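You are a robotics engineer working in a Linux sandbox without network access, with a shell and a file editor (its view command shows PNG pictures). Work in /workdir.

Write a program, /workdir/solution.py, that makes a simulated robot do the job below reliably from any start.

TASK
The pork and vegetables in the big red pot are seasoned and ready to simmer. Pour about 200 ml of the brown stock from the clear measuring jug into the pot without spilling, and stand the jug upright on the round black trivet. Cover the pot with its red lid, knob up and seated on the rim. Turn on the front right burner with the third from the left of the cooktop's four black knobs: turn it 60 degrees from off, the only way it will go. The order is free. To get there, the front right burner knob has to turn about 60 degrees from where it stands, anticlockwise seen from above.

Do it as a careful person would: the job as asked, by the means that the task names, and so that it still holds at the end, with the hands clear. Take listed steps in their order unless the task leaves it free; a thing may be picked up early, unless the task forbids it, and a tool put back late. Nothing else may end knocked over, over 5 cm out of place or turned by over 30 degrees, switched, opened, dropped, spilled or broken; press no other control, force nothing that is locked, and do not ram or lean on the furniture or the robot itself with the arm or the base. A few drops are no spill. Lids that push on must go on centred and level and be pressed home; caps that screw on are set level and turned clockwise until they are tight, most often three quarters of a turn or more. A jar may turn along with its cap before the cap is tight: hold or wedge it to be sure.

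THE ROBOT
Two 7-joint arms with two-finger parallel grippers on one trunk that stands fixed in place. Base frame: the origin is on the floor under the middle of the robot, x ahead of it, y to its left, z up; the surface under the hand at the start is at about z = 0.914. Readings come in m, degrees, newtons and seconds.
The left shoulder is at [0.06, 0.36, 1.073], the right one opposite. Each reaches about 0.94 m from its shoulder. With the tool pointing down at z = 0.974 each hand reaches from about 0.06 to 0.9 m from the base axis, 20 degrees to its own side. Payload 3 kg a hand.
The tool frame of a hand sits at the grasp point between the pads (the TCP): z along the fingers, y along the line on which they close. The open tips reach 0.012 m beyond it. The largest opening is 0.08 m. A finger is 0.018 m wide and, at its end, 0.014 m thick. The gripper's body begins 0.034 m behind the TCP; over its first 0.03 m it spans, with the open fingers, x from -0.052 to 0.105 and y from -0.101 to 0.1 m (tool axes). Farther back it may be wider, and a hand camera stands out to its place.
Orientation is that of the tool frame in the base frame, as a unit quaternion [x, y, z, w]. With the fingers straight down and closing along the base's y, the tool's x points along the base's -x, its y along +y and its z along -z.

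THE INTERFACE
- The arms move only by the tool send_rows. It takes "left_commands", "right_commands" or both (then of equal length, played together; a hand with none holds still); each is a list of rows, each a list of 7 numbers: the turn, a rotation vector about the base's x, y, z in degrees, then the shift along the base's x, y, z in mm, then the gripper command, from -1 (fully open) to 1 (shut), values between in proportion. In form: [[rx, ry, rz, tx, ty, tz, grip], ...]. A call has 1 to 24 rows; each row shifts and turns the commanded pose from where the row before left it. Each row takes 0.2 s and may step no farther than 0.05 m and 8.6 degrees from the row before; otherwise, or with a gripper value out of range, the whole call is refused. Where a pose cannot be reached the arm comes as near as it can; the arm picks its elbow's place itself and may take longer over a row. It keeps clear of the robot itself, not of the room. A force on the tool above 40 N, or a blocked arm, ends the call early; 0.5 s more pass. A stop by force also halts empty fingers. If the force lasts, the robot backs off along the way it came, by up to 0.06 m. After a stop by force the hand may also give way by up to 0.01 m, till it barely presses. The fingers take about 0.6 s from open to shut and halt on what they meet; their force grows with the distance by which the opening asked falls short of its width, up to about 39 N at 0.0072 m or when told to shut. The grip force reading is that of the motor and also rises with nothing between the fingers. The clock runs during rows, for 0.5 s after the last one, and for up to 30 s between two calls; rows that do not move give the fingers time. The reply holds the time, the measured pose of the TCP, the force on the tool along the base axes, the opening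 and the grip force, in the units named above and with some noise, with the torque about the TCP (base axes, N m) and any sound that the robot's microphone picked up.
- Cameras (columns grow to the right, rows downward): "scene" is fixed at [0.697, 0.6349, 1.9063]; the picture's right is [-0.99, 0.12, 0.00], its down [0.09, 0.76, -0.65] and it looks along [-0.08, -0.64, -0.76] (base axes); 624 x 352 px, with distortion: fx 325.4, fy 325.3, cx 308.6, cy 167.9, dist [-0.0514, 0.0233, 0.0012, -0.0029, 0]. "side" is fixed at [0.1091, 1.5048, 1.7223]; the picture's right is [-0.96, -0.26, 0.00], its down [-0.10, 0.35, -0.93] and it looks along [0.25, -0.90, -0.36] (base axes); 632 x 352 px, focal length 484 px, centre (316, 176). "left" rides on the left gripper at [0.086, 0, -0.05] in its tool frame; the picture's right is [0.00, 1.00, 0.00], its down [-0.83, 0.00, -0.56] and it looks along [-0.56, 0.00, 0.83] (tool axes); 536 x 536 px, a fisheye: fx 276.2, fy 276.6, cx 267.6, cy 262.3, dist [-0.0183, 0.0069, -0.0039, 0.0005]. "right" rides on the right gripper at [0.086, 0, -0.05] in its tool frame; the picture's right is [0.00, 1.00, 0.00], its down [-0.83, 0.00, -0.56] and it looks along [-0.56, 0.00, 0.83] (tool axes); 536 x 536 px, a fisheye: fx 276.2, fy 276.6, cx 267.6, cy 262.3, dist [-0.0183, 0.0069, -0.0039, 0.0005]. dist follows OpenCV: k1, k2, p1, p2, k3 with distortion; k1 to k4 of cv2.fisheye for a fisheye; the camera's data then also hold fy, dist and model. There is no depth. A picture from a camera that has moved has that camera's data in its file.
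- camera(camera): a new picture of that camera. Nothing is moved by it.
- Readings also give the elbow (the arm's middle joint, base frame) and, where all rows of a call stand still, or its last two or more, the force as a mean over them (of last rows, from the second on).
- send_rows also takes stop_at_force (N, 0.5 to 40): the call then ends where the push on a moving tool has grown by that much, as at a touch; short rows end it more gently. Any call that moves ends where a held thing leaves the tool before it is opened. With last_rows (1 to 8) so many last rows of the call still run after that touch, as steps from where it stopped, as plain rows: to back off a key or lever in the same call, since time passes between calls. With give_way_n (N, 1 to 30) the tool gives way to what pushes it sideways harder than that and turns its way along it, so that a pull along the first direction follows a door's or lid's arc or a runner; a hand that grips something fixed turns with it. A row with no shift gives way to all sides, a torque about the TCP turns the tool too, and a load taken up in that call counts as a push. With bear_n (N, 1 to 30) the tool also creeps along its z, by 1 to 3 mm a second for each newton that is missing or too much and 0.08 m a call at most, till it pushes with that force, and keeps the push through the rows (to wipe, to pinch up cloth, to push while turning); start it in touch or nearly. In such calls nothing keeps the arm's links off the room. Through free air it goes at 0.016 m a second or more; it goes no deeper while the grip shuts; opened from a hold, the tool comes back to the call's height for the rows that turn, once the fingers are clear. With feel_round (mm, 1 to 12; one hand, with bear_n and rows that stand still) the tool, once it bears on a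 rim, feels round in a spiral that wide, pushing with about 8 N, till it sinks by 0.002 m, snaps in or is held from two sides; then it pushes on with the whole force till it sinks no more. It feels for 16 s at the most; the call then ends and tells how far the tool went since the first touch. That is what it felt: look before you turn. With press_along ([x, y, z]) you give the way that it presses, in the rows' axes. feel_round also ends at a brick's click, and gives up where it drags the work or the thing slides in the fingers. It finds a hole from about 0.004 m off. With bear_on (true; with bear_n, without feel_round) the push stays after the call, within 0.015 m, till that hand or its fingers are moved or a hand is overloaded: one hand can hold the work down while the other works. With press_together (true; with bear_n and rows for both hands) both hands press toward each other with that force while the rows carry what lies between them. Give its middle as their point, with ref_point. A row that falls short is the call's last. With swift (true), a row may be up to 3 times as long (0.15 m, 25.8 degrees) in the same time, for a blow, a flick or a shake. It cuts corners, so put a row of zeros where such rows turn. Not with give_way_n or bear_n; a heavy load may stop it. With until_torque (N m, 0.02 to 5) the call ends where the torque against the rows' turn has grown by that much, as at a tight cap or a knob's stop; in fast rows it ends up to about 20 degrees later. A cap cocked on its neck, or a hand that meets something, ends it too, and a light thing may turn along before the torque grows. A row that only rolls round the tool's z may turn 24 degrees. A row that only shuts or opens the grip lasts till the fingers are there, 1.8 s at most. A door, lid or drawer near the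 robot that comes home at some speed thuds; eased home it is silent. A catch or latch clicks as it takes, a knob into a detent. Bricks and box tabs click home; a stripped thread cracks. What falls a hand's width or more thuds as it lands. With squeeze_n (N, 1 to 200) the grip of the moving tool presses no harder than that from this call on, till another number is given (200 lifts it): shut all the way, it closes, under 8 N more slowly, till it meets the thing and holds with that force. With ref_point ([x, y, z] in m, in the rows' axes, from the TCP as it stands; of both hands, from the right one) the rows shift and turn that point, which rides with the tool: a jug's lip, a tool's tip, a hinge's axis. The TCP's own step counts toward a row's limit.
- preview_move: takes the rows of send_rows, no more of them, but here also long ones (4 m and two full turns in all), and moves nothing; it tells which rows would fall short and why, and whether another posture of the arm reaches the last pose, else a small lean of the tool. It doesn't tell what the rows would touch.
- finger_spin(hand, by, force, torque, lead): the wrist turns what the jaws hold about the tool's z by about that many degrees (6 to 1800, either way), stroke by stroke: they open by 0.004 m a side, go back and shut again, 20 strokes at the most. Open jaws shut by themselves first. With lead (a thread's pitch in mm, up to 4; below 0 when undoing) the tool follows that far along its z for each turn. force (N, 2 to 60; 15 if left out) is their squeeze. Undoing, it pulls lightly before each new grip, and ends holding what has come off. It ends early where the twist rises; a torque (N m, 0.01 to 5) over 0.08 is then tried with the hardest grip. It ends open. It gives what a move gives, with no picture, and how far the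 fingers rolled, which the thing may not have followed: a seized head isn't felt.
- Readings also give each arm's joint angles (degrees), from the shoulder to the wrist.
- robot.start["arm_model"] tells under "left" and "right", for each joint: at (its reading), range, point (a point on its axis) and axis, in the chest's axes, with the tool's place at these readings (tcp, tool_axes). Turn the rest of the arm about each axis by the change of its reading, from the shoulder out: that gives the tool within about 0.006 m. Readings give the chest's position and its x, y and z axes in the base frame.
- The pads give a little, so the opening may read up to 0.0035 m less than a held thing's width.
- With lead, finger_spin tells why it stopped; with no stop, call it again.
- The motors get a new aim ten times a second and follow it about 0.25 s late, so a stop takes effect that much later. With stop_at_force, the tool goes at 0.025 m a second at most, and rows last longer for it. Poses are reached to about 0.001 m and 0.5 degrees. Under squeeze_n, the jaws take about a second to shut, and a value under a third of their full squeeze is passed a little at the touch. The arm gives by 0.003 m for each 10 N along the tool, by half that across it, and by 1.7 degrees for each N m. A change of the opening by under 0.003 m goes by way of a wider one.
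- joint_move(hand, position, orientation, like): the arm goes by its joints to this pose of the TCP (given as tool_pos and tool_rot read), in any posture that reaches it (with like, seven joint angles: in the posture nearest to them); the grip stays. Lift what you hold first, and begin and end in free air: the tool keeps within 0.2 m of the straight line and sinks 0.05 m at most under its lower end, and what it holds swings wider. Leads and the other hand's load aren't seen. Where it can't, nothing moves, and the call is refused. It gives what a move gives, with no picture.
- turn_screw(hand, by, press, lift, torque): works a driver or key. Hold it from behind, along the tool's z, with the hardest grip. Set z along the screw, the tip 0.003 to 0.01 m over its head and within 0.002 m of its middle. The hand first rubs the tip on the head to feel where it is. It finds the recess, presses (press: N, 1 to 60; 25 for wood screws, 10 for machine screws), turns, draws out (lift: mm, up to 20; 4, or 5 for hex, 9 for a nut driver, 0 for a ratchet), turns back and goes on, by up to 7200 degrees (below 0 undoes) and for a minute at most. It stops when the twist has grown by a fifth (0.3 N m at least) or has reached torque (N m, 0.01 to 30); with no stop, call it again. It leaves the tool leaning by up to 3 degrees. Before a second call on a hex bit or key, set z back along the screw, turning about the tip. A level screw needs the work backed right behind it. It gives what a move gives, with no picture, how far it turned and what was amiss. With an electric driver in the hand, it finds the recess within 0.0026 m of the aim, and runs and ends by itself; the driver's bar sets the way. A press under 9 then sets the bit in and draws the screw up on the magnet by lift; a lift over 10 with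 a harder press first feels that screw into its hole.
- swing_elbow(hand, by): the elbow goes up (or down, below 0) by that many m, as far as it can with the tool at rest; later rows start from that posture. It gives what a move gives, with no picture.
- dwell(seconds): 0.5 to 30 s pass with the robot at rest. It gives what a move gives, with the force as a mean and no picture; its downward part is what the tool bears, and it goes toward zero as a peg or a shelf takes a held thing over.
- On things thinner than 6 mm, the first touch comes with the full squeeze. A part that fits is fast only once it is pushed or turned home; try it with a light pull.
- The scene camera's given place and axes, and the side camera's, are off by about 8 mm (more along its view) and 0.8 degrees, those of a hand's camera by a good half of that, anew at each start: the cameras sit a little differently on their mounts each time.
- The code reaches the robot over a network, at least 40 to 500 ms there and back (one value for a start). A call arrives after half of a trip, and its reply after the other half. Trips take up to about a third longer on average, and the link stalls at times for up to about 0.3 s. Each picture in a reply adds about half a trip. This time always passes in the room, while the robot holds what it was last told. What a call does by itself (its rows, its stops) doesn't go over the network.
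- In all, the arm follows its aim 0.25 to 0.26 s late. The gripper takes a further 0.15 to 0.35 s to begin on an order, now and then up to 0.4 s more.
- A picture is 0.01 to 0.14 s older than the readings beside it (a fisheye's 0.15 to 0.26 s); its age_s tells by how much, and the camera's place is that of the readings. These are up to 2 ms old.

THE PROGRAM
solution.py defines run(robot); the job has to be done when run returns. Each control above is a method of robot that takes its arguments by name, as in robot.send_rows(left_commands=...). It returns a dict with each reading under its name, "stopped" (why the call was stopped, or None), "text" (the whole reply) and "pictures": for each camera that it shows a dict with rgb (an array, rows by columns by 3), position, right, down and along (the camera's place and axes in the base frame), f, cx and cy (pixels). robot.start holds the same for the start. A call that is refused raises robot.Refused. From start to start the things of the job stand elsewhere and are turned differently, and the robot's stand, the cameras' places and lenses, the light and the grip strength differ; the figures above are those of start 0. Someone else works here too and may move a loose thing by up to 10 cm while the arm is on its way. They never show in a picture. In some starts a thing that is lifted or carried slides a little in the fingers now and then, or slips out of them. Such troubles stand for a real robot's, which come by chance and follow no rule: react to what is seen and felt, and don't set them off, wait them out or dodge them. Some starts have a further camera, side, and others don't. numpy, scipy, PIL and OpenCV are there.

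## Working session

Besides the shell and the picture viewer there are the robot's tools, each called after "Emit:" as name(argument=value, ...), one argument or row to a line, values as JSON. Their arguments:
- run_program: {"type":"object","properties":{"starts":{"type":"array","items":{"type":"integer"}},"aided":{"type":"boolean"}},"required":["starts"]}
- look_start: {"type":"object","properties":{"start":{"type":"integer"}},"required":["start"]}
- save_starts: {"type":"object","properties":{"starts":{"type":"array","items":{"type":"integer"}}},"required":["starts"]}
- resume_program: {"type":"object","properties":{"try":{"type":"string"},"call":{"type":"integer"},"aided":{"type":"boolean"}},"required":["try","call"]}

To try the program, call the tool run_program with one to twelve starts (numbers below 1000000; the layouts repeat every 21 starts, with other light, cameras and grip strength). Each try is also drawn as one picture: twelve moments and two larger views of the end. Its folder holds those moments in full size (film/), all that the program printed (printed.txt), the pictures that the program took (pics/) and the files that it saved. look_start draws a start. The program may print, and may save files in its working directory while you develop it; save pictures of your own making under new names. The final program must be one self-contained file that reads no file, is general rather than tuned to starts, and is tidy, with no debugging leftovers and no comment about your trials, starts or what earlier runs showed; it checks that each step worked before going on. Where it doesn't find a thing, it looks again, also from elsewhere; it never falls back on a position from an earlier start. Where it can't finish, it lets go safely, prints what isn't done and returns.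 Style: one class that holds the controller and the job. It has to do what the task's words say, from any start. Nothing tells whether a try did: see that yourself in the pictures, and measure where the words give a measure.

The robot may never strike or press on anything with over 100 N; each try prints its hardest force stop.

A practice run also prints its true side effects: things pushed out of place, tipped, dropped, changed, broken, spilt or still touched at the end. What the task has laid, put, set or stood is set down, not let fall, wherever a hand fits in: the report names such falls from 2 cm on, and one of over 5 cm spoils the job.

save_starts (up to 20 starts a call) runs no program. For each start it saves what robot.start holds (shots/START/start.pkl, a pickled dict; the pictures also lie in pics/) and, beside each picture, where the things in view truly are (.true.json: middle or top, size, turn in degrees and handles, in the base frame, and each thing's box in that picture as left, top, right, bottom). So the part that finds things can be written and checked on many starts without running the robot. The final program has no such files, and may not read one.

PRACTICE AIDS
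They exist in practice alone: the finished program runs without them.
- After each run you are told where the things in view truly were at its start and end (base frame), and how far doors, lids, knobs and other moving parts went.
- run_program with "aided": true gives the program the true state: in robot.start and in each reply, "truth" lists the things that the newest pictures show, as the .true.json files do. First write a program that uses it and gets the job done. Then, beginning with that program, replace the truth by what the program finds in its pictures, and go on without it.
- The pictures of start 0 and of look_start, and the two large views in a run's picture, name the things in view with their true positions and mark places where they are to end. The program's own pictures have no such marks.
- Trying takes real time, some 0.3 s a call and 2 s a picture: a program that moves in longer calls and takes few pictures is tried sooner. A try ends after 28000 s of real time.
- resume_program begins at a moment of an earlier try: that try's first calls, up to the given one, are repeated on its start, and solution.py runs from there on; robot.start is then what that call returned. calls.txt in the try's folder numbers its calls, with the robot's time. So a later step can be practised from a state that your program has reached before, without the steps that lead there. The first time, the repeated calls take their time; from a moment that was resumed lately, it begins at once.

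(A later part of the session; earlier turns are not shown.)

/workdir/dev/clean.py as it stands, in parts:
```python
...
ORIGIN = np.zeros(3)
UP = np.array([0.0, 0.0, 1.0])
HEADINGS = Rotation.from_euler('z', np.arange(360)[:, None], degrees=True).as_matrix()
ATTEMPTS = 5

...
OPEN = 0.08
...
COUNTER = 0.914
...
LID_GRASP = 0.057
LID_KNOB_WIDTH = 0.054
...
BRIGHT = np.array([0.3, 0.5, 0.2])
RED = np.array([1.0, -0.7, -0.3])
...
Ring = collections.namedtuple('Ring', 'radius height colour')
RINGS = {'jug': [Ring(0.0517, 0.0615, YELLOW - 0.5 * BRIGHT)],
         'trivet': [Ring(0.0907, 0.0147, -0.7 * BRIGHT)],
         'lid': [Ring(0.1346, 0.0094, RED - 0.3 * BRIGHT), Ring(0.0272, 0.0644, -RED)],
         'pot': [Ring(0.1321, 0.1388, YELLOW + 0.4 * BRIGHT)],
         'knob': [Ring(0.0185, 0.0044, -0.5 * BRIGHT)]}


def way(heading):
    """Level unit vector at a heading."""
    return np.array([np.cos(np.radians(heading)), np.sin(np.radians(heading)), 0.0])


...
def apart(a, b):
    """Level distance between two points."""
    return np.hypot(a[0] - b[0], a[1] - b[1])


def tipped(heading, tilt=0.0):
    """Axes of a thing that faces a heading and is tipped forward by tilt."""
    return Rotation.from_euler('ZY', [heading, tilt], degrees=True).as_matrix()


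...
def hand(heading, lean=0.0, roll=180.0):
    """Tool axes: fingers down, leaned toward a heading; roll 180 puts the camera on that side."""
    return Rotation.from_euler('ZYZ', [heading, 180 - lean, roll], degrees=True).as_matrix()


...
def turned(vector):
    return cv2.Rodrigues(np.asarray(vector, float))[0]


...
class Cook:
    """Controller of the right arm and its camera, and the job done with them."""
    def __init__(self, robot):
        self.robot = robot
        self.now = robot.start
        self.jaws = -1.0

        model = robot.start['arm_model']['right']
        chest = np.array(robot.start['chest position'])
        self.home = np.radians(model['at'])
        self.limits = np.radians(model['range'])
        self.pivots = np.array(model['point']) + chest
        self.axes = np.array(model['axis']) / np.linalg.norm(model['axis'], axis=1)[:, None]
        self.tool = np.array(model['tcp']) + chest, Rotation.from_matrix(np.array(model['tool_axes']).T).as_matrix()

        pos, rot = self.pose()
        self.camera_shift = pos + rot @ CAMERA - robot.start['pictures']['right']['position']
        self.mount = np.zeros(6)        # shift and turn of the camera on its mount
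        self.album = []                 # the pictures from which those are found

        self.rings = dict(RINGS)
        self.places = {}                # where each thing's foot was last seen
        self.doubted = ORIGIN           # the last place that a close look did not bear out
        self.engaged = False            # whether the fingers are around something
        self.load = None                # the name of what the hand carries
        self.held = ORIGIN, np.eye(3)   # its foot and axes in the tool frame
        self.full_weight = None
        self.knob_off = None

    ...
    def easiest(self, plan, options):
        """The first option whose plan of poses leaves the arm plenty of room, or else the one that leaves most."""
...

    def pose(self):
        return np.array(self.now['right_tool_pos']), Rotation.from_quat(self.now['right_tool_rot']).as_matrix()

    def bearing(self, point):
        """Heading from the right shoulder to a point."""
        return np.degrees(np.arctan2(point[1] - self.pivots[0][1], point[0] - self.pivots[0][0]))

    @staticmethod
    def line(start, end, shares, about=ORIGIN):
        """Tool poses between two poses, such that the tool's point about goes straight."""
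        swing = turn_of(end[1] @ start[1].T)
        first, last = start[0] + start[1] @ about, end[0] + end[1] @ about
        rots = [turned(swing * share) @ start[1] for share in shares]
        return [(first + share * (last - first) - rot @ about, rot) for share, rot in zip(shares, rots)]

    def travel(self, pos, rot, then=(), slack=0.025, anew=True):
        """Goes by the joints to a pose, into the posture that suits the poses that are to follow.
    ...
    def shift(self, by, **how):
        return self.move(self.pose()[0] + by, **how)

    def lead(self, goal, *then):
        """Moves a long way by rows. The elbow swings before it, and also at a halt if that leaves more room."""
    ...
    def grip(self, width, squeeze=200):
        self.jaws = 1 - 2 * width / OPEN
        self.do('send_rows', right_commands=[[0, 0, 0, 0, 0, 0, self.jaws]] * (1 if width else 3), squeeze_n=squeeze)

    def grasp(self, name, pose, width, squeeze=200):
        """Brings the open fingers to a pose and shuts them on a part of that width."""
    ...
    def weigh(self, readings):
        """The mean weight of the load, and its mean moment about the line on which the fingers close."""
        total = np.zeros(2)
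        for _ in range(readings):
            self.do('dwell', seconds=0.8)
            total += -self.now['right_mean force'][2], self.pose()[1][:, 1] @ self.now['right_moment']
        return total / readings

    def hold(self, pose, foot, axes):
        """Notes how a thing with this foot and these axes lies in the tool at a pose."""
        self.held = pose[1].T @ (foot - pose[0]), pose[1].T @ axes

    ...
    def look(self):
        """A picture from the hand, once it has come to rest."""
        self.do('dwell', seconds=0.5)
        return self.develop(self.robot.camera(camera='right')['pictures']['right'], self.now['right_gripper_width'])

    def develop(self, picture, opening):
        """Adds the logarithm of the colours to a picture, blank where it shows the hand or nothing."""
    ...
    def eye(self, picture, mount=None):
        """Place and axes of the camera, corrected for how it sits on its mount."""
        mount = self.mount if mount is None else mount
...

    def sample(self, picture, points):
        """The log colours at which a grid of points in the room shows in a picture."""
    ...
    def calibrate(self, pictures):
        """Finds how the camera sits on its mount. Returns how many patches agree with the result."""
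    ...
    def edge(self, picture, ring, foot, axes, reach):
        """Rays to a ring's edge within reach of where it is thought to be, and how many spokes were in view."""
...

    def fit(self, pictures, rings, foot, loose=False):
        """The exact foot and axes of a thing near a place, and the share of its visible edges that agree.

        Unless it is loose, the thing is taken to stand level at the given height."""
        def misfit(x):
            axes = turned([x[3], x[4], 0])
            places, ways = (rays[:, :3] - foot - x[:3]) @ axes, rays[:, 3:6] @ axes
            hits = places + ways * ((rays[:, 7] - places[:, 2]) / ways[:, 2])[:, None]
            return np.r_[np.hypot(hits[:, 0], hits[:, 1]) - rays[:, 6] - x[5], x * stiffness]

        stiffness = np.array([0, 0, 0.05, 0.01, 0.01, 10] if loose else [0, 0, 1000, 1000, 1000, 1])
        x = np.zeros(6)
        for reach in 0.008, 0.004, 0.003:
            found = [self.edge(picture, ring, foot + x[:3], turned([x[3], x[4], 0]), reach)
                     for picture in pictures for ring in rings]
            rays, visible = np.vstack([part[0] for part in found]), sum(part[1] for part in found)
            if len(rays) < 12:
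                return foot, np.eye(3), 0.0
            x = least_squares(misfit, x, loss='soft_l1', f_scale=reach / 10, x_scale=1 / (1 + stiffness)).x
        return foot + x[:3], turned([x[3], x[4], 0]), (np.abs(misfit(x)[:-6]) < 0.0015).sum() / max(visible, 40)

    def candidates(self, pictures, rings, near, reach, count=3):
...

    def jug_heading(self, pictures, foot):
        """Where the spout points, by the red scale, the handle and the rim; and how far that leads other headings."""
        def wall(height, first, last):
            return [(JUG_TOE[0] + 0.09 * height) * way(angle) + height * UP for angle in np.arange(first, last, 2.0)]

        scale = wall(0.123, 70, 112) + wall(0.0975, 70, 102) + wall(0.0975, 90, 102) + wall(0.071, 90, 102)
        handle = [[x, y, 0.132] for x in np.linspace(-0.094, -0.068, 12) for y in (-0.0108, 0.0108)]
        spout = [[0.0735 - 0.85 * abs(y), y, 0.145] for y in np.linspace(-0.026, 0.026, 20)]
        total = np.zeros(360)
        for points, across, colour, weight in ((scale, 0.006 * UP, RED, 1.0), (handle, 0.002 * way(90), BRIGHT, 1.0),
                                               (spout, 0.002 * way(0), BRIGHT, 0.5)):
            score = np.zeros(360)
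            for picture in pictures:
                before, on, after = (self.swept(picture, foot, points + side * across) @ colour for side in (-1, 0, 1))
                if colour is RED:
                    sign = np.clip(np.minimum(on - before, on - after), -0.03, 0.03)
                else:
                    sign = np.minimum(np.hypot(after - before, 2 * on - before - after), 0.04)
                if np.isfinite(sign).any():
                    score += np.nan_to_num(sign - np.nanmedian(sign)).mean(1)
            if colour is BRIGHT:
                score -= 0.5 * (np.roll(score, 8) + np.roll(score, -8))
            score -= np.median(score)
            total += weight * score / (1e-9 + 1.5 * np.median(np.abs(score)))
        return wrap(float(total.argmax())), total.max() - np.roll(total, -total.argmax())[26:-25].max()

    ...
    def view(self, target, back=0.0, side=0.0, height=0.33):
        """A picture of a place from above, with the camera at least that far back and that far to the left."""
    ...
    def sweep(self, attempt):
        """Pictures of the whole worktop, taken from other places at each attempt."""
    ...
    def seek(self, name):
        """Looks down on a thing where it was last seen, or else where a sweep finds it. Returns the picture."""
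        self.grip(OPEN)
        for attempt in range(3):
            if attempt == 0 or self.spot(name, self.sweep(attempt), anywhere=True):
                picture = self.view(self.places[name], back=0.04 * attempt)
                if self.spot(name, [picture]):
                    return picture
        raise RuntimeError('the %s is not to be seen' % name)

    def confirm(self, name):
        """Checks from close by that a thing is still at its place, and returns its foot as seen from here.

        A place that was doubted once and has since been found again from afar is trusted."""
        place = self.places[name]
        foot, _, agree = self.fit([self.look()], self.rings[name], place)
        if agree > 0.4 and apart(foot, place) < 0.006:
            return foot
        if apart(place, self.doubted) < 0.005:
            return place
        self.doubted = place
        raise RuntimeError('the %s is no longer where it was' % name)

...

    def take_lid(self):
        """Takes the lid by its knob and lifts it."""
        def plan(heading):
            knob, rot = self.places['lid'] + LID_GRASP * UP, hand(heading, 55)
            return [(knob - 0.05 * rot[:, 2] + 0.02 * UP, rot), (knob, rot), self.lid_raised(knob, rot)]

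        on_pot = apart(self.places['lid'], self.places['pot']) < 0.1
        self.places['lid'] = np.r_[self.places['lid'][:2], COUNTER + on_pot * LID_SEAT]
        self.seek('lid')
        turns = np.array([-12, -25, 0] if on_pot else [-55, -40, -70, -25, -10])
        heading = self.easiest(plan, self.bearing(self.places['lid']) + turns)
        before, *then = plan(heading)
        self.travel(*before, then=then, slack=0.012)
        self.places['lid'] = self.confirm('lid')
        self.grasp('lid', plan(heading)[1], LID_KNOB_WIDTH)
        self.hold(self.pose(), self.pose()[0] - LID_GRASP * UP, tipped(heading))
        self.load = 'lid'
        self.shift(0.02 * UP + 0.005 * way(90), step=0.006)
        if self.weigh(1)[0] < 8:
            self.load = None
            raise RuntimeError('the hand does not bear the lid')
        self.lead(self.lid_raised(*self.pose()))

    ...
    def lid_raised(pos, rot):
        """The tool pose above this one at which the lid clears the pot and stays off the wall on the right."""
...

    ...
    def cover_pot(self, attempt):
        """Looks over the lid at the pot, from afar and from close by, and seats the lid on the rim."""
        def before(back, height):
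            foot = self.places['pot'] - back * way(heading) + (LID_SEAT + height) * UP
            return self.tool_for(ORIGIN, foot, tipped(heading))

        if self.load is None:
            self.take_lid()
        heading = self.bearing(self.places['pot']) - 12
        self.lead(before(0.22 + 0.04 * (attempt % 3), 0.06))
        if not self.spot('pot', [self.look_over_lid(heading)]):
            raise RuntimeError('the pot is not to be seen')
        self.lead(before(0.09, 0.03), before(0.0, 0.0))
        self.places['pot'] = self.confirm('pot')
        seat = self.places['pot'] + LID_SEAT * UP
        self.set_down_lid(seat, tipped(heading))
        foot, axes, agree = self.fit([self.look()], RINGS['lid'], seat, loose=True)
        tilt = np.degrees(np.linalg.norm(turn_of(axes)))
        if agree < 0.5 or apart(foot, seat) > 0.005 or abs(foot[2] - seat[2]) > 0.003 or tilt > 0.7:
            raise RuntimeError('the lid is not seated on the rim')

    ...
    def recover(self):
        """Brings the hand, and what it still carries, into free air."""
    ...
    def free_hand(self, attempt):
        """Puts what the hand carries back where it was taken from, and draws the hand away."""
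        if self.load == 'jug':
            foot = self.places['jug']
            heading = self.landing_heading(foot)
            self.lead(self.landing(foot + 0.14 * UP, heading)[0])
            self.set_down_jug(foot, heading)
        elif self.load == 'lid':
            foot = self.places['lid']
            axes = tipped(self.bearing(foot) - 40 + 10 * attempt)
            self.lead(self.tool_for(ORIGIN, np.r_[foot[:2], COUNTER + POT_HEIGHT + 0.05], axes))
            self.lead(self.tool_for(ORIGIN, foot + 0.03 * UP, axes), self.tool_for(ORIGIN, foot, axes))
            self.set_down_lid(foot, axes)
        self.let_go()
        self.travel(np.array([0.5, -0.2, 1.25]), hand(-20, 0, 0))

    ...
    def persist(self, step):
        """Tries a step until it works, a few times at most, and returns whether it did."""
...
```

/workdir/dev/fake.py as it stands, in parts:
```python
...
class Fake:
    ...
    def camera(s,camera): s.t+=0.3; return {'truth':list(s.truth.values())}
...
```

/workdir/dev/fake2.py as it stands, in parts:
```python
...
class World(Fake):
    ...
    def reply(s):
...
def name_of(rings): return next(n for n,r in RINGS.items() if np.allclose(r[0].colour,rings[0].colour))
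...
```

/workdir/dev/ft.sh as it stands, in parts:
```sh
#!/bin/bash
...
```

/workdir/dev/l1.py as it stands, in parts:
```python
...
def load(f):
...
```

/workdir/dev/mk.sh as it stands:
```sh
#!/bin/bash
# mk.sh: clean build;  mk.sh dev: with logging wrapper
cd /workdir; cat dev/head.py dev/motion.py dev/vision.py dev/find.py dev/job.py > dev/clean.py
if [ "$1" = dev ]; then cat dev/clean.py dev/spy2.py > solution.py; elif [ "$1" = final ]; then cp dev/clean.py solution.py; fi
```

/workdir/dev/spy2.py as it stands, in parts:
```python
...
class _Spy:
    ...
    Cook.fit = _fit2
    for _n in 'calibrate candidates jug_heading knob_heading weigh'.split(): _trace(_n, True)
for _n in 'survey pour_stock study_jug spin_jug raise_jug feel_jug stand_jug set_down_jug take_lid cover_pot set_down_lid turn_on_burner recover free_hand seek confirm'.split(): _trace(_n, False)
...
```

View /workdir/dev/m621.png

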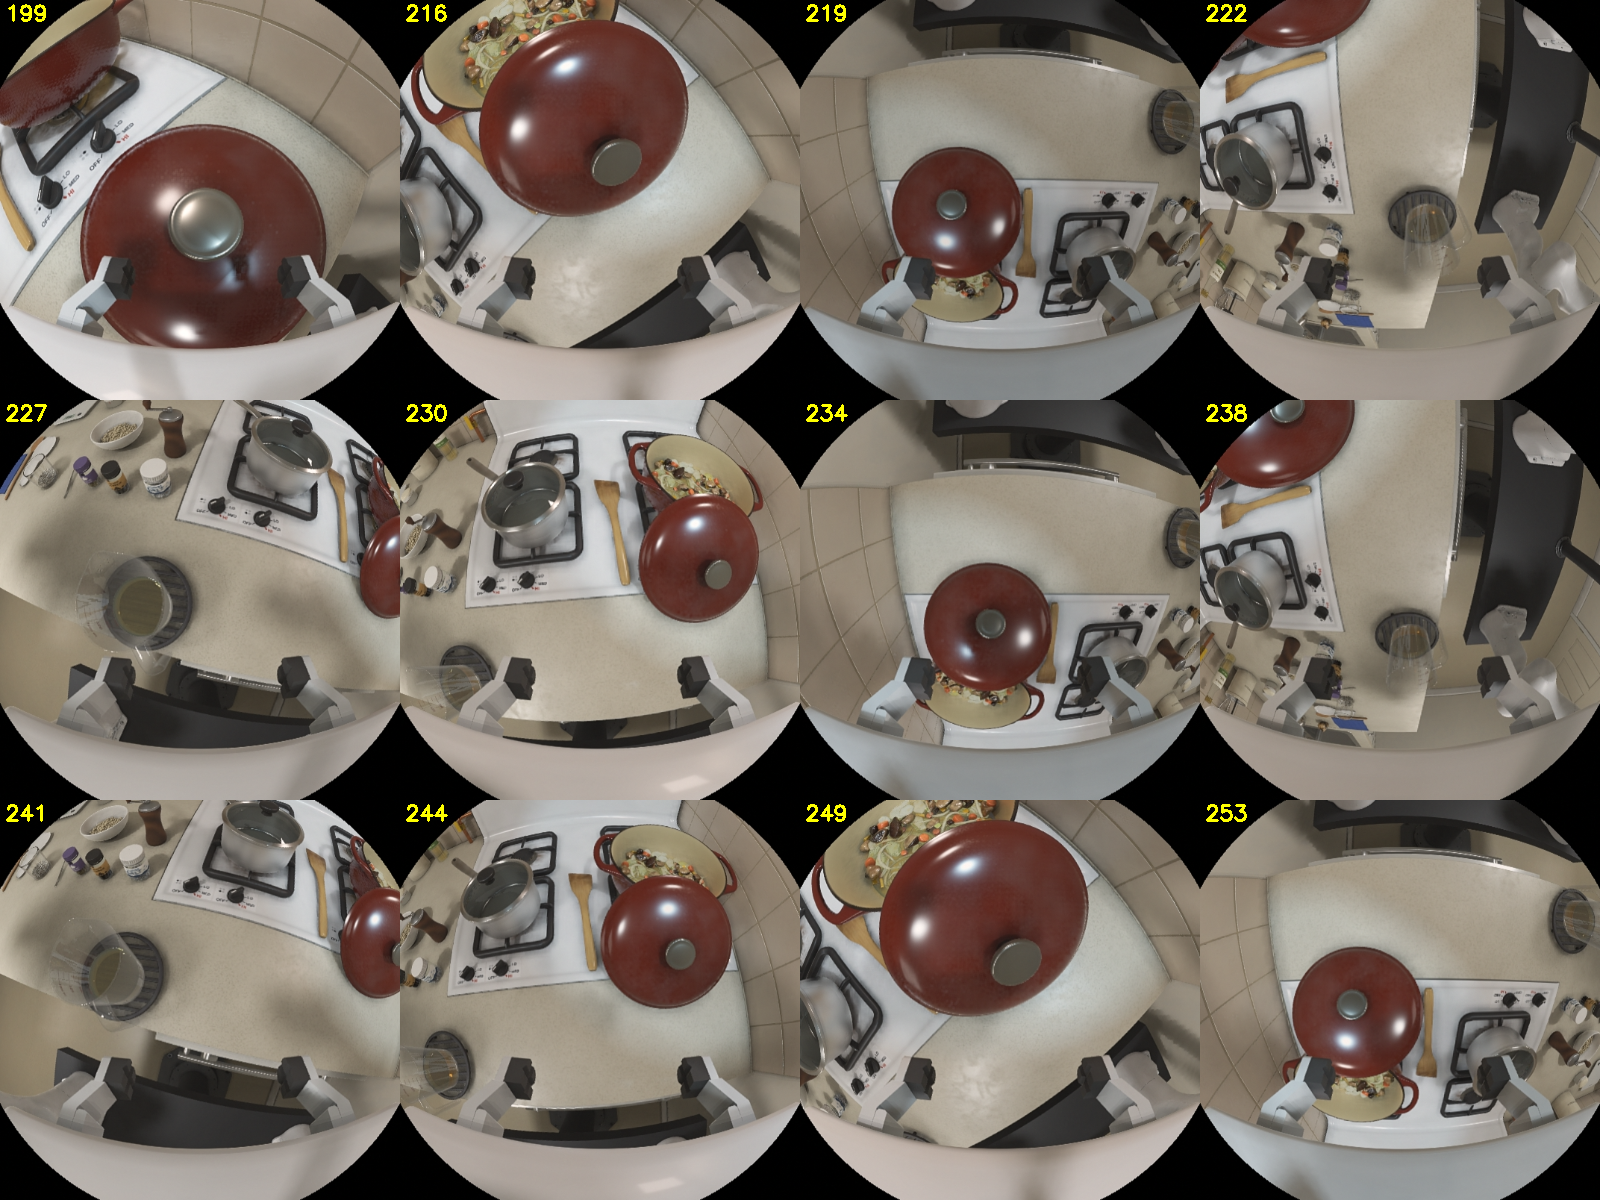

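```bash
cd /workdir && cp -r dev dev_a_backup 2>/dev/null; cat dev/fake2.py | head -170; ls shots | head -30; python3 -c "
import json;print(json.load(open('runs/029_start621/pics/216_right.json')))"
```

```text
"""kinematic + logic test with truth in place of vision: fake2.py jitter movechance [starts]"""
import os,sys,io,contextlib,time,numpy as np
sys.path.insert(0,'/workdir/dev')
from fake import Fake
G={'_FAKE':True}; exec(open('/workdir/dev/clean.py').read()+open('/workdir/dev/spy2.py').read(),G)
globals().update({k:v for k,v in G.items() if not k.startswith('__')})
class World(Fake):
    def __init__(s,n,jit,seed,chance):
        super().__init__(n,jit,seed); T=s.truth; t=T['stock jug']; s.rng=np.random.default_rng(seed+1000); s.chance=chance
        f=lambda c:np.array([c[0],c[1],COUNTER])
        s.obj={'jug':[f(t['centre']-0.0145*way(t['yaw'])),tipped(t['yaw']+180)],'lid':[f(T['pot lid']['centre']),np.eye(3)],'trivet':[f(T['trivet']['centre']),np.eye(3)],'pot':[f(T['red pot rim']['top']),np.eye(3)]}
        s.obj['knob']=[s.obj['pot'][0]+[-0.181,0.122,0],tipped(135)]; s.inhand=None; s.ml=0; s.hook=s.sync; s.moved=set(); s.calls=0
    def sync(s,p,R):
        if s.inhand:
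            n,a,b=s.inhand; s.obj[n]=[p+R@a if n!='knob' else s.obj[n][0],R@b]
            if n=='jug': s.ml=max(s.ml,26*(facing(R@b)[1]-55))
        elif s.chance:
            for n in('jug','lid'):
                d=np.linalg.norm(s.obj[n][0]+0.1*UP-p)
                if n not in s.moved and d<0.25 and s.rng.random()<s.chance and s.obj[n][0][2]<COUNTER+0.005:
                    pot=s.obj['pot'][0]; c=s.obj[n][0]+s.rng.uniform(0.03,0.1)*way(s.rng.uniform(0,360)); c[0]=np.clip(c[0],pot[0]-0.45,pot[0]-0.29); c[1]=max(c[1],pot[1]-0.054); s.obj[n][0]=c; s.moved.add(n); print('!!!! moved',n)
    def reply(s):
        r=super().reply(); s.calls+=1; r['text']=''
        if s.inhand:
            n=s.inhand[0]; r['right_gripper_width']={'jug':0.022,'lid':0.053,'knob':0.01}[n]; W={'jug':6-0.00981*s.ml,'lid':16.6,'knob':0}[n]; r['right_mean force']=[0,0,-W]
            if n=='jug': r['right_moment']=s.R[:,1]*W*0.0016*(facing(s.obj[n][1])[1]-52)
        return r
    def joint_move(s,**k):
        if s.rng.random()<float(os.environ.get('REFUSE',0)): raise s.Refused('it found no way there; nothing moved')
        return super().joint_move(**k)
    def send_rows(s,right_commands=None,left_commands=None,**k):
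        rows=right_commands or []; stop=None
        if rows and rows[0][6]==1 and not s.inhand:
            for n,g in(('jug',JUG_GRASP),('lid',0.06*UP),('knob',0.027*UP)):
                o,A=s.obj[n]
                if np.linalg.norm(o+A@g-s.p)<0.008: s.inhand=n,s.R.T@(o-s.p),s.R.T@A
        if rows and rows[0][6]<1: s.inhand=None
        if s.inhand and 'stop_at_force' in k and s.inhand[0]!='knob':
            n,a,b=s.inhand; o=s.obj[n][0]; floor=COUNTER+(0.018*(apart(o,s.obj['trivet'][0])<0.09) if n=='jug' else 0.136*(apart(o,s.obj['pot'][0])<0.02))
            low=(o+s.obj[n][1]@JUG_TOE*(n=='jug'))[2]; fall=-sum(r[5] for r in rows)/1000
            if low-fall<floor: rows=[[x*(low-floor)/fall for x in r[:6]]+[r[6]] for r in rows]; stop='touch'
        r=super().send_rows(rows); r['stopped']=stop; return r
def name_of(rings): return next(n for n,r in RINGS.items() if np.allclose(r[0].colour,rings[0].colour))
class Blind(Cook):
    def look(s): s.do('dwell',seconds=0.5); return {}
    def calibrate(s,p): return 100
    def third_knob(s,p): return s.w.obj['knob'][0]
    def candidates(s,p,rings,near,reach,count=3):
        f=s.w.obj[name_of(rings)][0]; return [(float(np.abs(f-near)[:2].max()<reach),f.copy())]
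    def fit(s,p,rings,foot,loose=False):
        f=s.w.obj[name_of(rings)][0]; return (f.copy(),np.eye(3),1.0) if apart(f,foot)<0.008 else (foot,np.eye(3),0.0)
    def jug_heading(s,p,f): return facing(s.w.obj['jug'][1])[0],9
    def knob_heading(s,p,f): return facing(s.w.obj['knob'][1])[0]
if __name__=='__main__':
    jit,chance=map(float,sys.argv[1:3]); quiet=len(sys.argv)!=4
    for n in map(int,sys.argv[3:]) if len(sys.argv)>3 else range(21):
        w=World(n%21,jit,n,chance); c=Blind(G['_Spy'](w)); c.w=w; buf=io.StringIO(); t0=time.time()
        with contextlib.redirect_stdout(buf): c.work()
        o=w.obj; L=buf.getvalue().split('\n')
        ok=apart(o['jug'][0],o['trivet'][0])<0.01 and apart(o['lid'][0],o['pot'][0])<0.003 and abs(wrap(facing(o['knob'][1])[0]-195))<3 and 185<w.ml<215
        print(n,'OK' if ok else 'FAIL','t%.0f c%d cpu%.0f'%(w.t,w.calls,time.time()-t0),' '.join('%s %.3g'%kv for kv in w.worst.items()),[l[:60] for l in L if 'Trouble' in l or 'Not done' in l or '!!' in l] or '')
        if not quiet: open('/tmp/fake.log','w').write(buf.getvalue())
0
1
10
11
12
13
14
15
16
17
18
19
2
20
21
22
23
24
25
26
27
28
29
3
30
31
32
33
34
35
{'position': [0.6336, -0.3071, 1.2444], 'right': [-0.6994, -0.7147, 0.0017], 'down': [-0.6983, 0.6838, 0.2117], 'along': [-0.1525, 0.1468, -0.9773], 'f': 276.2, 'cx': 267.6, 'cy': 262.3, 'fy': 276.6, 'dist': [-0.0183, 0.0069, -0.0039, 0.0005], 'model': 'fisheye', 'age_s': 0.229}
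```

```bash
cd /workdir && python3 - <<'EOF'
import re
def sub(path, old, new):
    s = open(path).read(); assert s.count(old) == 1, (path, old, s.count(old)); open(path, 'w').write(s.replace(old, new))

sub('dev/find.py', '''    def fit(self, pictures, rings, foot, loose=False):
        """The exact foot and axes of a thing near a place, and the share of its visible edges that agree.

        Unless it is loose, the thing is taken to stand level at the given height."""
        def misfit(x):
            axes = turned([x[3], x[4], 0])
            places, ways = (rays[:, :3] - foot - x[:3]) @ axes, rays[:, 3:6] @ axes
''', '''    def fit(self, pictures, rings, foot, slant=LEVEL, loose=False):
        """The exact foot and axes of a thing near a place, and the share of its visible edges that agree.

        Unless it is loose, the thing is taken to lie at the given height and slant."""
        def lie(x):
            return foot + x[:3], turned([x[3], x[4], 0]) @ slant

        def misfit(x):
            base, axes = lie(x)
            places, ways = (rays[:, :3] - base) @ axes, rays[:, 3:6] @ axes
''')
sub('dev/find.py', '''            found = [self.edge(picture, ring, foot + x[:3], turned([x[3], x[4], 0]), reach)
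                     for picture in pictures for ring in rings]
''', '''            found = [self.edge(picture, ring, *lie(x), reach) for picture in pictures for ring in rings]
''')
sub('dev/find.py', "                return foot, np.eye(3), 0.0\n", "                return foot, slant, 0.0\n")
sub('dev/find.py', "        return foot + x[:3], turned([x[3], x[4], 0]), (np.abs(misfit(x)[:-6]) < 0.0015).sum() / max(visible, 40)\n",
    "        return (*lie(x), (np.abs(misfit(x)[:-6]) < 0.0015).sum() / max(visible, 40))\n")
sub('dev/find.py', '''    def jug_heading(self''', '''    def search_lid(self, pictures, near):
        """Like fit, for the lid at any height and slant: guesses are drawn ever closer to the best ones so far."""
        points = np.array([radius * way(angle) + height * UP
                           for radius, height, _ in LID_PATTERN for angle in range(0, 360, 18)])
        signs = np.repeat([sign for _, _, sign in LID_PATTERN], 20)
        plain = [np.nanpercentile(picture['log'] @ RED, 30) for picture in pictures]
        dice = np.random.default_rng(0)
        middle, spread = np.r_[near, 0, 0], np.diag([0.08, 0.08, 0.05, 0.35, 0.35]) ** 2
        for _ in range(20):
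            guesses = dice.multivariate_normal(middle, spread, 1200)
            slants = Rotation.from_rotvec(np.pad(guesses[:, 3:], ((0, 0), (0, 1)))).as_matrix()
            spots = guesses[:, None, :3] + points @ slants.transpose(0, 2, 1)
            score = sum(np.nan_to_num(np.clip(self.sample(picture, spots) @ RED - grey - 0.5, -0.25, 0.25)) @ signs
                        for picture, grey in zip(pictures, plain))
            best = guesses[np.argsort(score)[-60:]]
            middle, spread = best.mean(0), 1.5 * np.cov(best.T)
        return self.fit(pictures, RINGS['lid'], middle[:3], turned([*middle[3:], 0]), loose=True)

    def jug_heading(self''')
sub('dev/head.py', "UP = np.array([0.0, 0.0, 1.0])\n", "UP = np.array([0.0, 0.0, 1.0])\nLEVEL = np.eye(3)\n")
sub('dev/head.py', "         'knob': [Ring(0.0185, 0.0044, -0.5 * BRIGHT)]}\n", """         'knob': [Ring(0.0185, 0.0044, -0.5 * BRIGHT)]}

# Circles on and around the lid: radius, height, and whether red shows there (1) or not (-1).
LID_PATTERN = [(0.020, 0.066, -1), (0.036, 0.060, 1), (0.085, 0.028, 1), (0.128, 0.012, 1), (0.141, 0.008, -1),
               (0.165, 0.008, -1)]
""")
EOF
dev/mk.sh
cat > dev/s1.py <<'EOF'
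import sys, json, glob, time, pickle, numpy as np, cv2
G = {}; exec(open('/workdir/dev/clean.py').read(), G); globals().update({k: v for k, v in G.items() if not k.startswith('__')})
class R: start = pickle.load(open('/workdir/shots/0/start.pkl', 'rb'))
def load(c, run, n, opening=0.08):
    f = '/workdir/runs/%s/pics/%03d_right' % (run, n)
    d = {k: np.array(v) if isinstance(v, list) else v for k, v in json.load(open(f + '.json')).items()}
    d['rgb'] = cv2.imread(f + '.png')[..., ::-1].copy()
    return c.develop(d, opening)
def cook(run):
    c = Cook(R); ns = [int(f.split('/')[-1][:3]) for f in sorted(glob.glob('/workdir/runs/%s/pics/*_right.png' % run))]
    p0 = json.load(open('/workdir/runs/%s/pics/000_right.json' % run))
    c.camera_shift = np.zeros(3)
    c.calibrate([load(c, run, n) for n in ns[1:9]]); return c, ns
def show(r): return '%s normal %s agree %.2f' % (r[0].round(4), r[1][:, 2].round(3), r[2])
if __name__ == '__main__':
    run = '029_start621'; c, ns = cook(run); print(c.mount.round(4))
    rng = np.random.default_rng(1)
    for sel in [216], [216, 230], [216, 219], [230, 244], [216, 230, 219], [249, 253], [219, 222, 227, 230]:
        P = [load(c, run, n) for n in sel]
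        for k in range(4):
            near = np.array([0.635, -0.32, COUNTER + 0.07]) + (0.02, 0.07, 0.12, 0.16)[k] * way(rng.uniform(0, 360))
            t = time.time(); print(sel, k, show(c.search_lid(P, near)), '%.1f s' % (time.time() - t))
EOF
OPENBLAS_NUM_THREADS=1 python3 dev/s1.py
```

```text
[-0.0034 -0.0011 -0.002  -0.0068 -0.0016 -0.0007]
[216] 0 [ 0.707  -0.3249  1.0027] normal [ 0.292 -0.031  0.956] agree 0.49 0.4 s
[216] 1 [ 0.7068 -0.3243  1.0033] normal [ 0.293 -0.025  0.956] agree 0.52 0.5 s
[216] 2 [ 0.7071 -0.3246  1.0019] normal [ 0.291 -0.028  0.956] agree 0.50 0.3 s
[216] 3 [ 0.7069 -0.3243  1.003 ] normal [ 0.292 -0.025  0.956] agree 0.51 0.3 s
[216, 230] 0 [ 0.6552 -0.316   0.9932] normal [-0.605  0.11   0.789] agree 0.90 0.4 s
[216, 230] 1 [ 0.6552 -0.316   0.9932] normal [-0.605  0.11   0.789] agree 0.89 0.3 s
[216, 230] 2 [ 0.6552 -0.316   0.9932] normal [-0.605  0.11   0.789] agree 0.89 0.3 s
[216, 230] 3 [ 0.6552 -0.316   0.9932] normal [-0.605  0.11   0.789] agree 0.89 0.4 s
[216, 219] 0 [ 0.6548 -0.3161  0.9938] normal [-0.606  0.11   0.787] agree 0.90 0.3 s
[216, 219] 1 [ 0.6548 -0.3161  0.9938] normal [-0.606  0.111  0.788] agree 0.89 0.3 s
[216, 219] 2 [ 0.6548 -0.3161  0.9938] normal [-0.606  0.11   0.787] agree 0.90 0.3 s
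[216, 219] 3 [ 0.6548 -0.3161  0.9938] normal [-0.607  0.11   0.787] agree 0.90 0.3 s
[230, 244] 0 [ 0.655  -0.3157  0.994 ] normal [-0.602  0.108  0.791] agree 0.93 0.4 s
[230, 244] 1 [ 0.655  -0.3157  0.994 ] normal [-0.602  0.108  0.791] agree 0.93 0.4 s
[230, 244] 2 [ 0.655  -0.3157  0.994 ] normal [-0.602  0.108  0.791] agree 0.93 0.3 s
[230, 244] 3 [ 0.655  -0.3157  0.994 ] normal [-0.602  0.108  0.791] agree 0.93 0.3 s
[216, 230, 219] 0 [ 0.6551 -0.3161  0.9933] normal [-0.603  0.111  0.79 ] agree 0.89 0.5 s
[216, 230, 219] 1 [ 0.6551 -0.3161  0.9933] normal [-0.603  0.111  0.79 ] agree 0.89 0.5 s
[216, 230, 219] 2 [ 0.6551 -0.3161  0.9933] normal [-0.603  0.111  0.79 ] agree 0.89 0.5 s
[216, 230, 219] 3 [ 0.6551 -0.3161  0.9933] normal [-0.603  0.111  0.79 ] agree 0.90 0.5 s
[249, 253] 0 [ 0.6549 -0.3161  0.9941] normal [-0.607  0.111  0.787] agree 0.91 0.3 s
[249, 253] 1 [ 0.6549 -0.3161  0.9941] normal [-0.607  0.111  0.787] agree 0.91 0.3 s
[249, 253] 2 [ 0.6549 -0.3161  0.9941] normal [-0.606  0.111  0.787] agree 0.91 0.3 s
[249, 253] 3 [ 0.6549 -0.3161  0.9941] normal [-0.607  0.111  0.787] agree 0.91 0.5 s
[219, 222, 227, 230] 0 [ 0.6552 -0.3164  0.9925] normal [-0.6    0.112  0.792] agree 0.89 0.7 s
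[219, 222, 227, 230] 1 [ 0.6552 -0.3163  0.9925] normal [-0.6    0.112  0.792] agree 0.88 0.7 s
[219, 222, 227, 230] 2 [ 0.6552 -0.3164  0.9925] normal [-0.6    0.112  0.792] agree 0.89 0.6 s
[219, 222, 227, 230] 3 [ 0.6552 -0.3164  0.9925] normal [-0.6    0.111  0.792] agree 0.89 0.6 s
```

```bash
cd /workdir && python3 - <<'EOF'
def sub(path, old, new):
    s = open(path).read(); assert s.count(old) == 1, (path, old, s.count(old)); open(path, 'w').write(s.replace(old, new))

sub('dev/job.py', '''    def confirm(self, name):''', '''    def confirm(self, name, slant=LEVEL):''')
sub('dev/job.py', "self.fit([self.look()], self.rings[name], place)", "self.fit([self.look()], self.rings[name], place, slant)")
sub('dev/job.py', '''                raise RuntimeError('the %s is not to be seen' % name)

    # ------------------------------------------------------------------ the jug''', '''                raise RuntimeError('the %s is not to be seen' % name)
        self.lid_rest = self.places['lid']

    # ------------------------------------------------------------------ the jug''')
s = open('dev/job.py').read()
a, b = s.index('    def take_lid(self):'), s.index('    @staticmethod\n    def lid_raised')
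s = s[:a] + '''    def find_lid(self, attempt):
        """Finds the lid and returns its slant. After a failed attempt it may lie on the pot or lean against it."""
        self.places['lid'] = np.r_[self.places['lid'][:2], COUNTER]
        if attempt:
            self.grip(OPEN)
            near = self.places['lid'] + 0.08 * UP
            pictures = [self.view(near, 0.08 + 0.02 * attempt, 0.08, 0.3), self.view(near)]
            foot, slant, agree = self.search_lid(pictures, near)
            if agree > 0.7:
                self.places['lid'] = foot
                return slant
        self.seek('lid')
        return LEVEL

    def take_lid(self, slant):
        """Takes the lid by its knob, lifts it and brings it level."""
        def plan(heading):
            knob, rot = self.places['lid'] + LID_GRASP * axis, slant @ hand(heading, 55)
            return [(knob - 0.05 * rot[:, 2] + 0.02 * axis, rot), (knob, rot), self.lid_raised(knob, slant.T @ rot)]

        axis = slant[:, 2]
        on_pot = apart(self.places['lid'], self.places['pot']) < 0.1
        turns = np.array([-12, -25, 0] if on_pot else [-55, -40, -70, -25, -10])
        heading = self.easiest(plan, self.bearing(self.places['lid']) + turns)
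        before, *then = plan(heading)
        self.travel(*before, then=then, slack=0.012)
        self.places['lid'] = self.confirm('lid', slant)
        self.grasp('lid', plan(heading)[1], LID_KNOB_WIDTH)
        self.hold(self.pose(), self.pose()[0] - LID_GRASP * axis, slant @ tipped(heading))
        self.load = 'lid'
        self.shift((0.02 + 0.1 * apart(axis, UP)) * UP + 0.005 * way(90), step=0.006)
        if self.weigh(1)[0] < 8:
            self.load = None
            raise RuntimeError('the hand does not bear the lid')
        pos, rot = self.pose()
        self.lead(self.lid_raised(pos, slant.T @ rot))

''' + s[b:]
open('dev/job.py', 'w').write(s)
sub('dev/job.py', "            self.take_lid()\n", "            self.take_lid(self.find_lid(attempt))\n")
sub('dev/job.py', "            foot = self.places['lid']\n            axes = tipped(self.bearing(foot) - 40", "            foot = self.lid_rest\n            axes = tipped(self.bearing(foot) - 40")
sub('dev/job.py', '"""Puts what the hand carries back where it was taken from, and draws the hand away."""', '"""Puts what the hand carries back where it stood, and draws the hand away."""')
sub('dev/head.py', "        self.full_weight = None\n", "        self.lid_rest = None            # where the lid lay on the counter\n        self.full_weight = None\n")
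sub('dev/head.py', "self.held = ORIGIN, np.eye(3)   #", "self.held = ORIGIN, LEVEL       #")

sub('dev/fake2.py', "    def fit(s,p,rings,foot,loose=False):\n        f=s.w.obj[name_of(rings)][0]; return (f.copy(),np.eye(3),1.0) if apart(f,foot)<0.008 else (foot,np.eye(3),0.0)\n",
"""    def fit(s,p,rings,foot,slant=None,loose=False):
        f=s.w.obj[name_of(rings)][0]; return (f.copy(),np.eye(3),1.0) if apart(f,foot)<0.008 else (foot,np.eye(3),0.0)
    def search_lid(s,p,near):
        f,A=s.w.obj['lid']; c=np.cross(UP,A[:,2]); return f.copy(),turned(c/(np.linalg.norm(c)+1e-12)*np.arccos(min(1,A[2,2]))),1.0
""")
sub('dev/fake2.py', "        r=super().reply(); s.calls+=1; r['text']=''\n", """        r=super().reply(); s.calls+=1; r['text']=''
        mode=os.environ.get('SLIP')
        if mode and s.inhand and s.inhand[0]=='lid' and 'slip' not in s.moved and apart(s.obj['lid'][0],s.obj['pot'][0])<(0.23 if mode=='lean' else 0.1):
            s.moved.add('slip'); s.inhand=None; pot=s.obj['pot'][0]; h=s.rng.uniform(-25,20); r['right_gripper_width']=0.0
            if mode=='lean': t=s.rng.uniform(30,45); s.obj['lid']=[pot-0.2*way(h)+0.134*np.sin(np.radians(t))*UP,tipped(h,-t)]
            else: t=s.rng.uniform(0,25); s.obj['lid']=[pot-(0.01+0.0025*t)*way(h)+0.15*UP,tipped(h,t)]
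            print('!!!! slip %.0f'%t)
""")
sub('dev/spy2.py', "'calibrate candidates jug_heading knob_heading weigh'", "'calibrate candidates jug_heading knob_heading weigh search_lid'")
EOF
dev/mk.sh; awk 'length>120' dev/clean.py; time (SLIP=lean dev/ft.sh 0 0 0 20); cut -c1-200 /tmp/f | head -8
```

```text
21
m 10.9 elb -0.391 err 0.0002 post 0.138 left 0.226 hand 0.0306 back 0.146
0 OK t290 c170 cpu5 m 22.9 elb -0.382 err 0.000199 post 0.197 left 0.281 hand 0.0306 back 0.194 ['!!!! slip 43', 'Trouble: the lid slipped out.']
1 OK t334 c194 cpu9 m 17.9 elb -0.377 err 0.000197 post 0.138 left 0.238 hand 0.07 back 0.146 ['!!!! slip 36', 'Trouble: the lid slipped out.']
2 OK t326 c193 cpu8 m 23.5 elb -0.377 err 0.000194 post 0.149 left 0.274 hand 0.089 back 0.188 ['!!!! slip 34', 'Trouble: the lid slipped out.']
3 OK t333 c192 cpu10 m 21.4 elb -0.386 err 0.000198 post 0.169 left 0.293 hand 0.0944 back 0.207 ['!!!! slip 38', 'Trouble: the lid slipped out.']
4 OK t327 c191 cpu8 m 28.3 elb -0.362 err 0.000195 post 0.18 left 0.274 hand 0.0742 back 0.196 ['!!!! slip 40', 'Trouble: the lid slipped out.']
5 OK t323 c189 cpu7 m 24.6 elb -0.378 err 0.000196 post 0.206 left 0.305 hand 0.0928 back 0.22 ['!!!! slip 31', 'Trouble: the lid slipped out.']
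6 OK t335 c196 cpu15 m 16.6 elb -0.379 err 0.000194 post 0.152 left 0.226 hand 0.0517 back 0.154 ['!!!! slip 44', 'Trouble: the lid slipped out.']
7 OK t324 c192 cpu14 m 16.6 elb -0.391 err 0.000193 post 0.145 left 0.282 hand 0.0857 back 0.194 ['!!!! slip 32', 'Trouble: the lid slipped out.']
real	1m37.439s
user	2m56.388s
sys	0m0.152s
```

```bash
cd /workdir && time (SLIP=pot dev/ft.sh 0 0 0 20); cut -c1-200 /tmp/f | head -21
```

```text
21
m 10.9 elb -0.391 err 0.0002 post 0.138 left 0.226 hand 0.0306 back 0.146
0 OK t287 c170 cpu6 m 22.9 elb -0.376 err 0.000199 post 0.197 left 0.281 hand 0.0306 back 0.194 ['!!!! slip 24', 'Trouble: the lid slipped out.']
1 OK t334 c195 cpu9 m 17.9 elb -0.372 err 0.000197 post 0.138 left 0.238 hand 0.0726 back 0.146 ['!!!! slip 24', 'Trouble: the lid slipped out.']
2 OK t326 c195 cpu8 m 23.5 elb -0.375 err 0.000195 post 0.149 left 0.274 hand 0.089 back 0.188 ['!!!! slip 3', 'Trouble: the lid slipped out.']
3 OK t332 c195 cpu10 m 21.4 elb -0.385 err 0.000198 post 0.169 left 0.293 hand 0.0943 back 0.207 ['!!!! slip 3', 'Trouble: the lid slipped out.']
4 OK t326 c193 cpu8 m 28.3 elb -0.362 err 0.000199 post 0.18 left 0.274 hand 0.0742 back 0.196 ['!!!! slip 11', 'Trouble: the lid slipped out.']
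5 OK t325 c192 cpu6 m 24.6 elb -0.378 err 0.000194 post 0.206 left 0.305 hand 0.0928 back 0.22 ['!!!! slip 22', 'Trouble: the lid slipped out.']
6 OK t331 c196 cpu15 m 16.6 elb -0.379 err 0.000194 post 0.152 left 0.226 hand 0.0517 back 0.154 ['!!!! slip 5', 'Trouble: the lid slipped out.']
7 OK t325 c195 cpu15 m 16.6 elb -0.391 err 0.000194 post 0.145 left 0.282 hand 0.0891 back 0.194 ['!!!! slip 3', 'Trouble: the lid slipped out.']
8 OK t331 c197 cpu8 m 25 elb -0.376 err 0.000199 post 0.149 left 0.26 hand 0.0928 back 0.216 ['!!!! slip 8', 'Trouble: the lid slipped out.']
9 OK t324 c194 cpu7 m 14 elb -0.38 err 0.0002 post 0.152 left 0.331 hand 0.0881 back 0.242 ['!!!! slip 2', 'Trouble: the lid slipped out.']
10 OK t331 c196 cpu6 m 21 elb -0.375 err 0.000198 post 0.192 left 0.281 hand 0.0638 back 0.214 ['!!!! slip 2', 'Trouble: the lid slipped out.']
11 OK t324 c190 cpu6 m 33.2 elb -0.369 err 0.000197 post 0.212 left 0.35 hand 0.0922 back 0.271 ['!!!! slip 9', 'Trouble: the lid slipped out.']
12 OK t324 c196 cpu13 m 10.9 elb -0.375 err 0.000198 post 0.152 left 0.278 hand 0.0725 back 0.204 ['!!!! slip 11', 'Trouble: the lid slipped out.']
13 OK t334 c198 cpu8 m 15.6 elb -0.384 err 0.0002 post 0.168 left 0.278 hand 0.0778 back 0.188 ['!!!! slip 14', 'Trouble: the lid slipped out.']
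14 OK t320 c188 cpu8 m 24.6 elb -0.373 err 0.000194 post 0.156 left 0.302 hand 0.0759 back 0.217 ['!!!! slip 24', 'Trouble: the lid slipped out.']
15 OK t289 c170 cpu6 m 26.4 elb -0.363 err 0.000198 post 0.222 left 0.275 hand 0.0778 back 0.204 ['!!!! slip 21', 'Trouble: the lid slipped out.']
16 OK t327 c194 cpu7 m 25.3 elb -0.378 err 0.000192 post 0.201 left 0.251 hand 0.0928 back 0.164 ['!!!! slip 7', 'Trouble: the lid slipped out.']
17 OK t326 c193 cpu12 m 13 elb -0.382 err 0.000199 post 0.149 left 0.275 hand 0.071 back 0.222 ['!!!! slip 2', 'Trouble: the lid slipped out.']
18 OK t322 c192 cpu9 m 24.6 elb -0.375 err 0.000196 post 0.159 left 0.329 hand 0.0923 back 0.24 ['!!!! slip 7', 'Trouble: the lid slipped out.']
19 OK t329 c194 cpu7 m 32.5 elb -0.375 err 0.000199 post 0.215 left 0.366 hand 0.0855 back 0.283 ['!!!! slip 24', 'Trouble: the lid slipped out.']
20 OK t331 c194 cpu10 m 24.6 elb -0.377 err 0.000199 post 0.148 left 0.256 hand 0.0733 back 0.196 ['!!!! slip 19', 'Trouble: the lid slipped out.']
real	1m38.887s
user	3m3.905s
sys	0m0.150s
```

```bash
cd /workdir; cat dev/x10.py; echo ------; cat dev/x8.py | head -40; echo -----; cat runs/029_start621/pics/000_right.json; python3 - <<'EOF'
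import pickle, numpy as np
s = pickle.load(open('/workdir/shots/12/start.pkl', 'rb'))
print(s['right_tool_pos'], s['right_tool_rot'], s['pictures']['right']['position'])
EOF
```

```text
def run(robot):
    c = Cook.__new__(Cook)
    c.robot, c.now, c.jaws, c.load = robot, robot.start, -1.0, None
    c.mount, c.camera_shift = np.array([0.004675523217978569, -0.0017212902174317975, 0.005845028729436938, -0.0005283393547321952, 0.001581401126786144, -0.006532135716443892]), np.array([-0.0010999999999999899, 0.0008000000000000229, -0.00029999999999996696])
    rot = c.pose()[1]
    c.grasp('lid', (np.array([0.4901, -0.3714, COUNTER + 0.060]), rot), LID_KNOB_WIDTH)
    def see():
        p, foot = c.look(), c.pose()[0] - 0.06 * UP
        r = max((c.fit([p], RINGS['lid'], foot - s * UP, loose=True) for s in (0, 0.005, 0.01)), key=lambda f: f[2])
        print(c.pose()[0].round(3), (1000 * (r[0] - foot)).round(1), np.degrees(turn_of(r[1])).round(1), round(r[2], 2))
    c.shift(0.02 * UP + 0.005 * way(90), step=0.006); see()
    c.move(np.array([0.4911, -0.3414, 1.168])); see()
    c.move(np.array([0.5992, -0.3339, 1.170]), hand(-18, 55)); see()
------


POUR_ML = 0
_seen = collections.Counter()
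def _fool(self, name):
    rng = np.random.default_rng(int(1e6 * abs(self.places[name][0])) % 9973)
    d = np.array([rng.uniform(-0.03, 0.03), rng.choice([-1, 1]) * rng.uniform(0.01, 0.08), 0])
    if name == 'lid': d[1] = abs(d[1])
    self.places[name] = self.places[name] + d
    print('Trouble made: believed place of the %s shifted by %s' % (name, d.round(3)))
_study, _seek, _spot = Cook.study_jug, Cook.seek, Cook.spot
def _study2(self):
    r = _study(self); _seen['jug'] += 1
    if _seen['jug'] in (1, 3): _fool(self, 'jug')
    return r
def _seek2(self, name):
    r = _seek(self, name); _seen['s' + name] += 1
    if name == 'lid' and _seen['slid'] == 1: _fool(self, 'lid')
    return r
def _spot2(self, name, pictures, anywhere=False):
    r = _spot(self, name, pictures, anywhere)
    if self.load == 'jug' and name == 'trivet':
        _seen['trivet'] += 1
        if _seen['trivet'] == 1: _fool(self, 'trivet')
    return r
Cook.study_jug, Cook.seek, Cook.spot = _study2, _seek2, _spot2
-----
{"position": [0.3418, -0.3239, 1.3886], "right": [0.0013, 1.0, 0.0], "down": [0.827, -0.0011, 0.5622], "along": [0.5622, -0.0008, -0.827], "f": 276.2, "cx": 267.6, "cy": 262.3, "fy": 276.6, "dist": [-0.0183, 0.0069, -0.0039, 0.0005], "model": "fisheye", "age_s": 0.249}[0.4978, -0.3554, 1.3466] [0.0, 1.0, 0.0, 0.0] [ 0.4119 -0.3575  1.3968]
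```

```bash
cd /workdir && python3 - <<'EOF'
import pickle
s = pickle.load(open('/workdir/shots/12/start.pkl', 'rb'))
import numpy as np
def plain(x):
    if isinstance(x, dict): return {k: plain(v) for k, v in x.items()}
    return np.asarray(x).tolist()
open('/workdir/dev/x11.py', 'w').write('''

_MODEL = %r
def run(robot):
    with open('log.txt', 'w') as f, _cl.redirect_stdout(f):
        try:
            class Wrap:
                Refused = robot.Refused
                start = dict(robot.start, pictures=robot.camera(camera='right')['pictures'])
                start.setdefault('arm_model', _MODEL)
                def __getattr__(s, name): return getattr(robot, name)
            c = Cook(_Spy(Wrap()))
            print('shift', c.camera_shift, 'arm_model' in robot.start, c.pose()[0])
            c.jaws, c.engaged = 1.0, True
            c.places = {'pot': np.array([0.85, -0.35, COUNTER]), 'knob': np.array([0.669, -0.228, COUNTER]),
                        'lid': np.r_[c.pose()[0][:2], COUNTER]}
            c.lid_rest = np.array([0.49, -0.321, COUNTER])
            c.recover()
            c.grip(OPEN)
            c.calibrate(c.sweep(0))
            print('done' if c.persist(lambda attempt: c.cover_pot(attempt + 1)) else 'not done')
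            print('done' if c.persist(c.turn_on_burner) else 'not done')
            c.persist(c.free_hand)
        except Exception: print('CRASH', _tb.format_exc().replace('\\n', ' | ')[-900:])
    print(''.join(l[:200] for l in open('log.txt') if any(k in l for k in ('CRASH', 'REFUSED', 'Trouble', 'search_lid', 'done', 'shift', '== fit'))))
''' % (plain(s['arm_model']),))
EOF
cat dev/clean.py dev/spy2.py dev/x11.py > solution.py; python3 -c "import ast;ast.parse(open('solution.py').read())"
```

```text
(no output)
```

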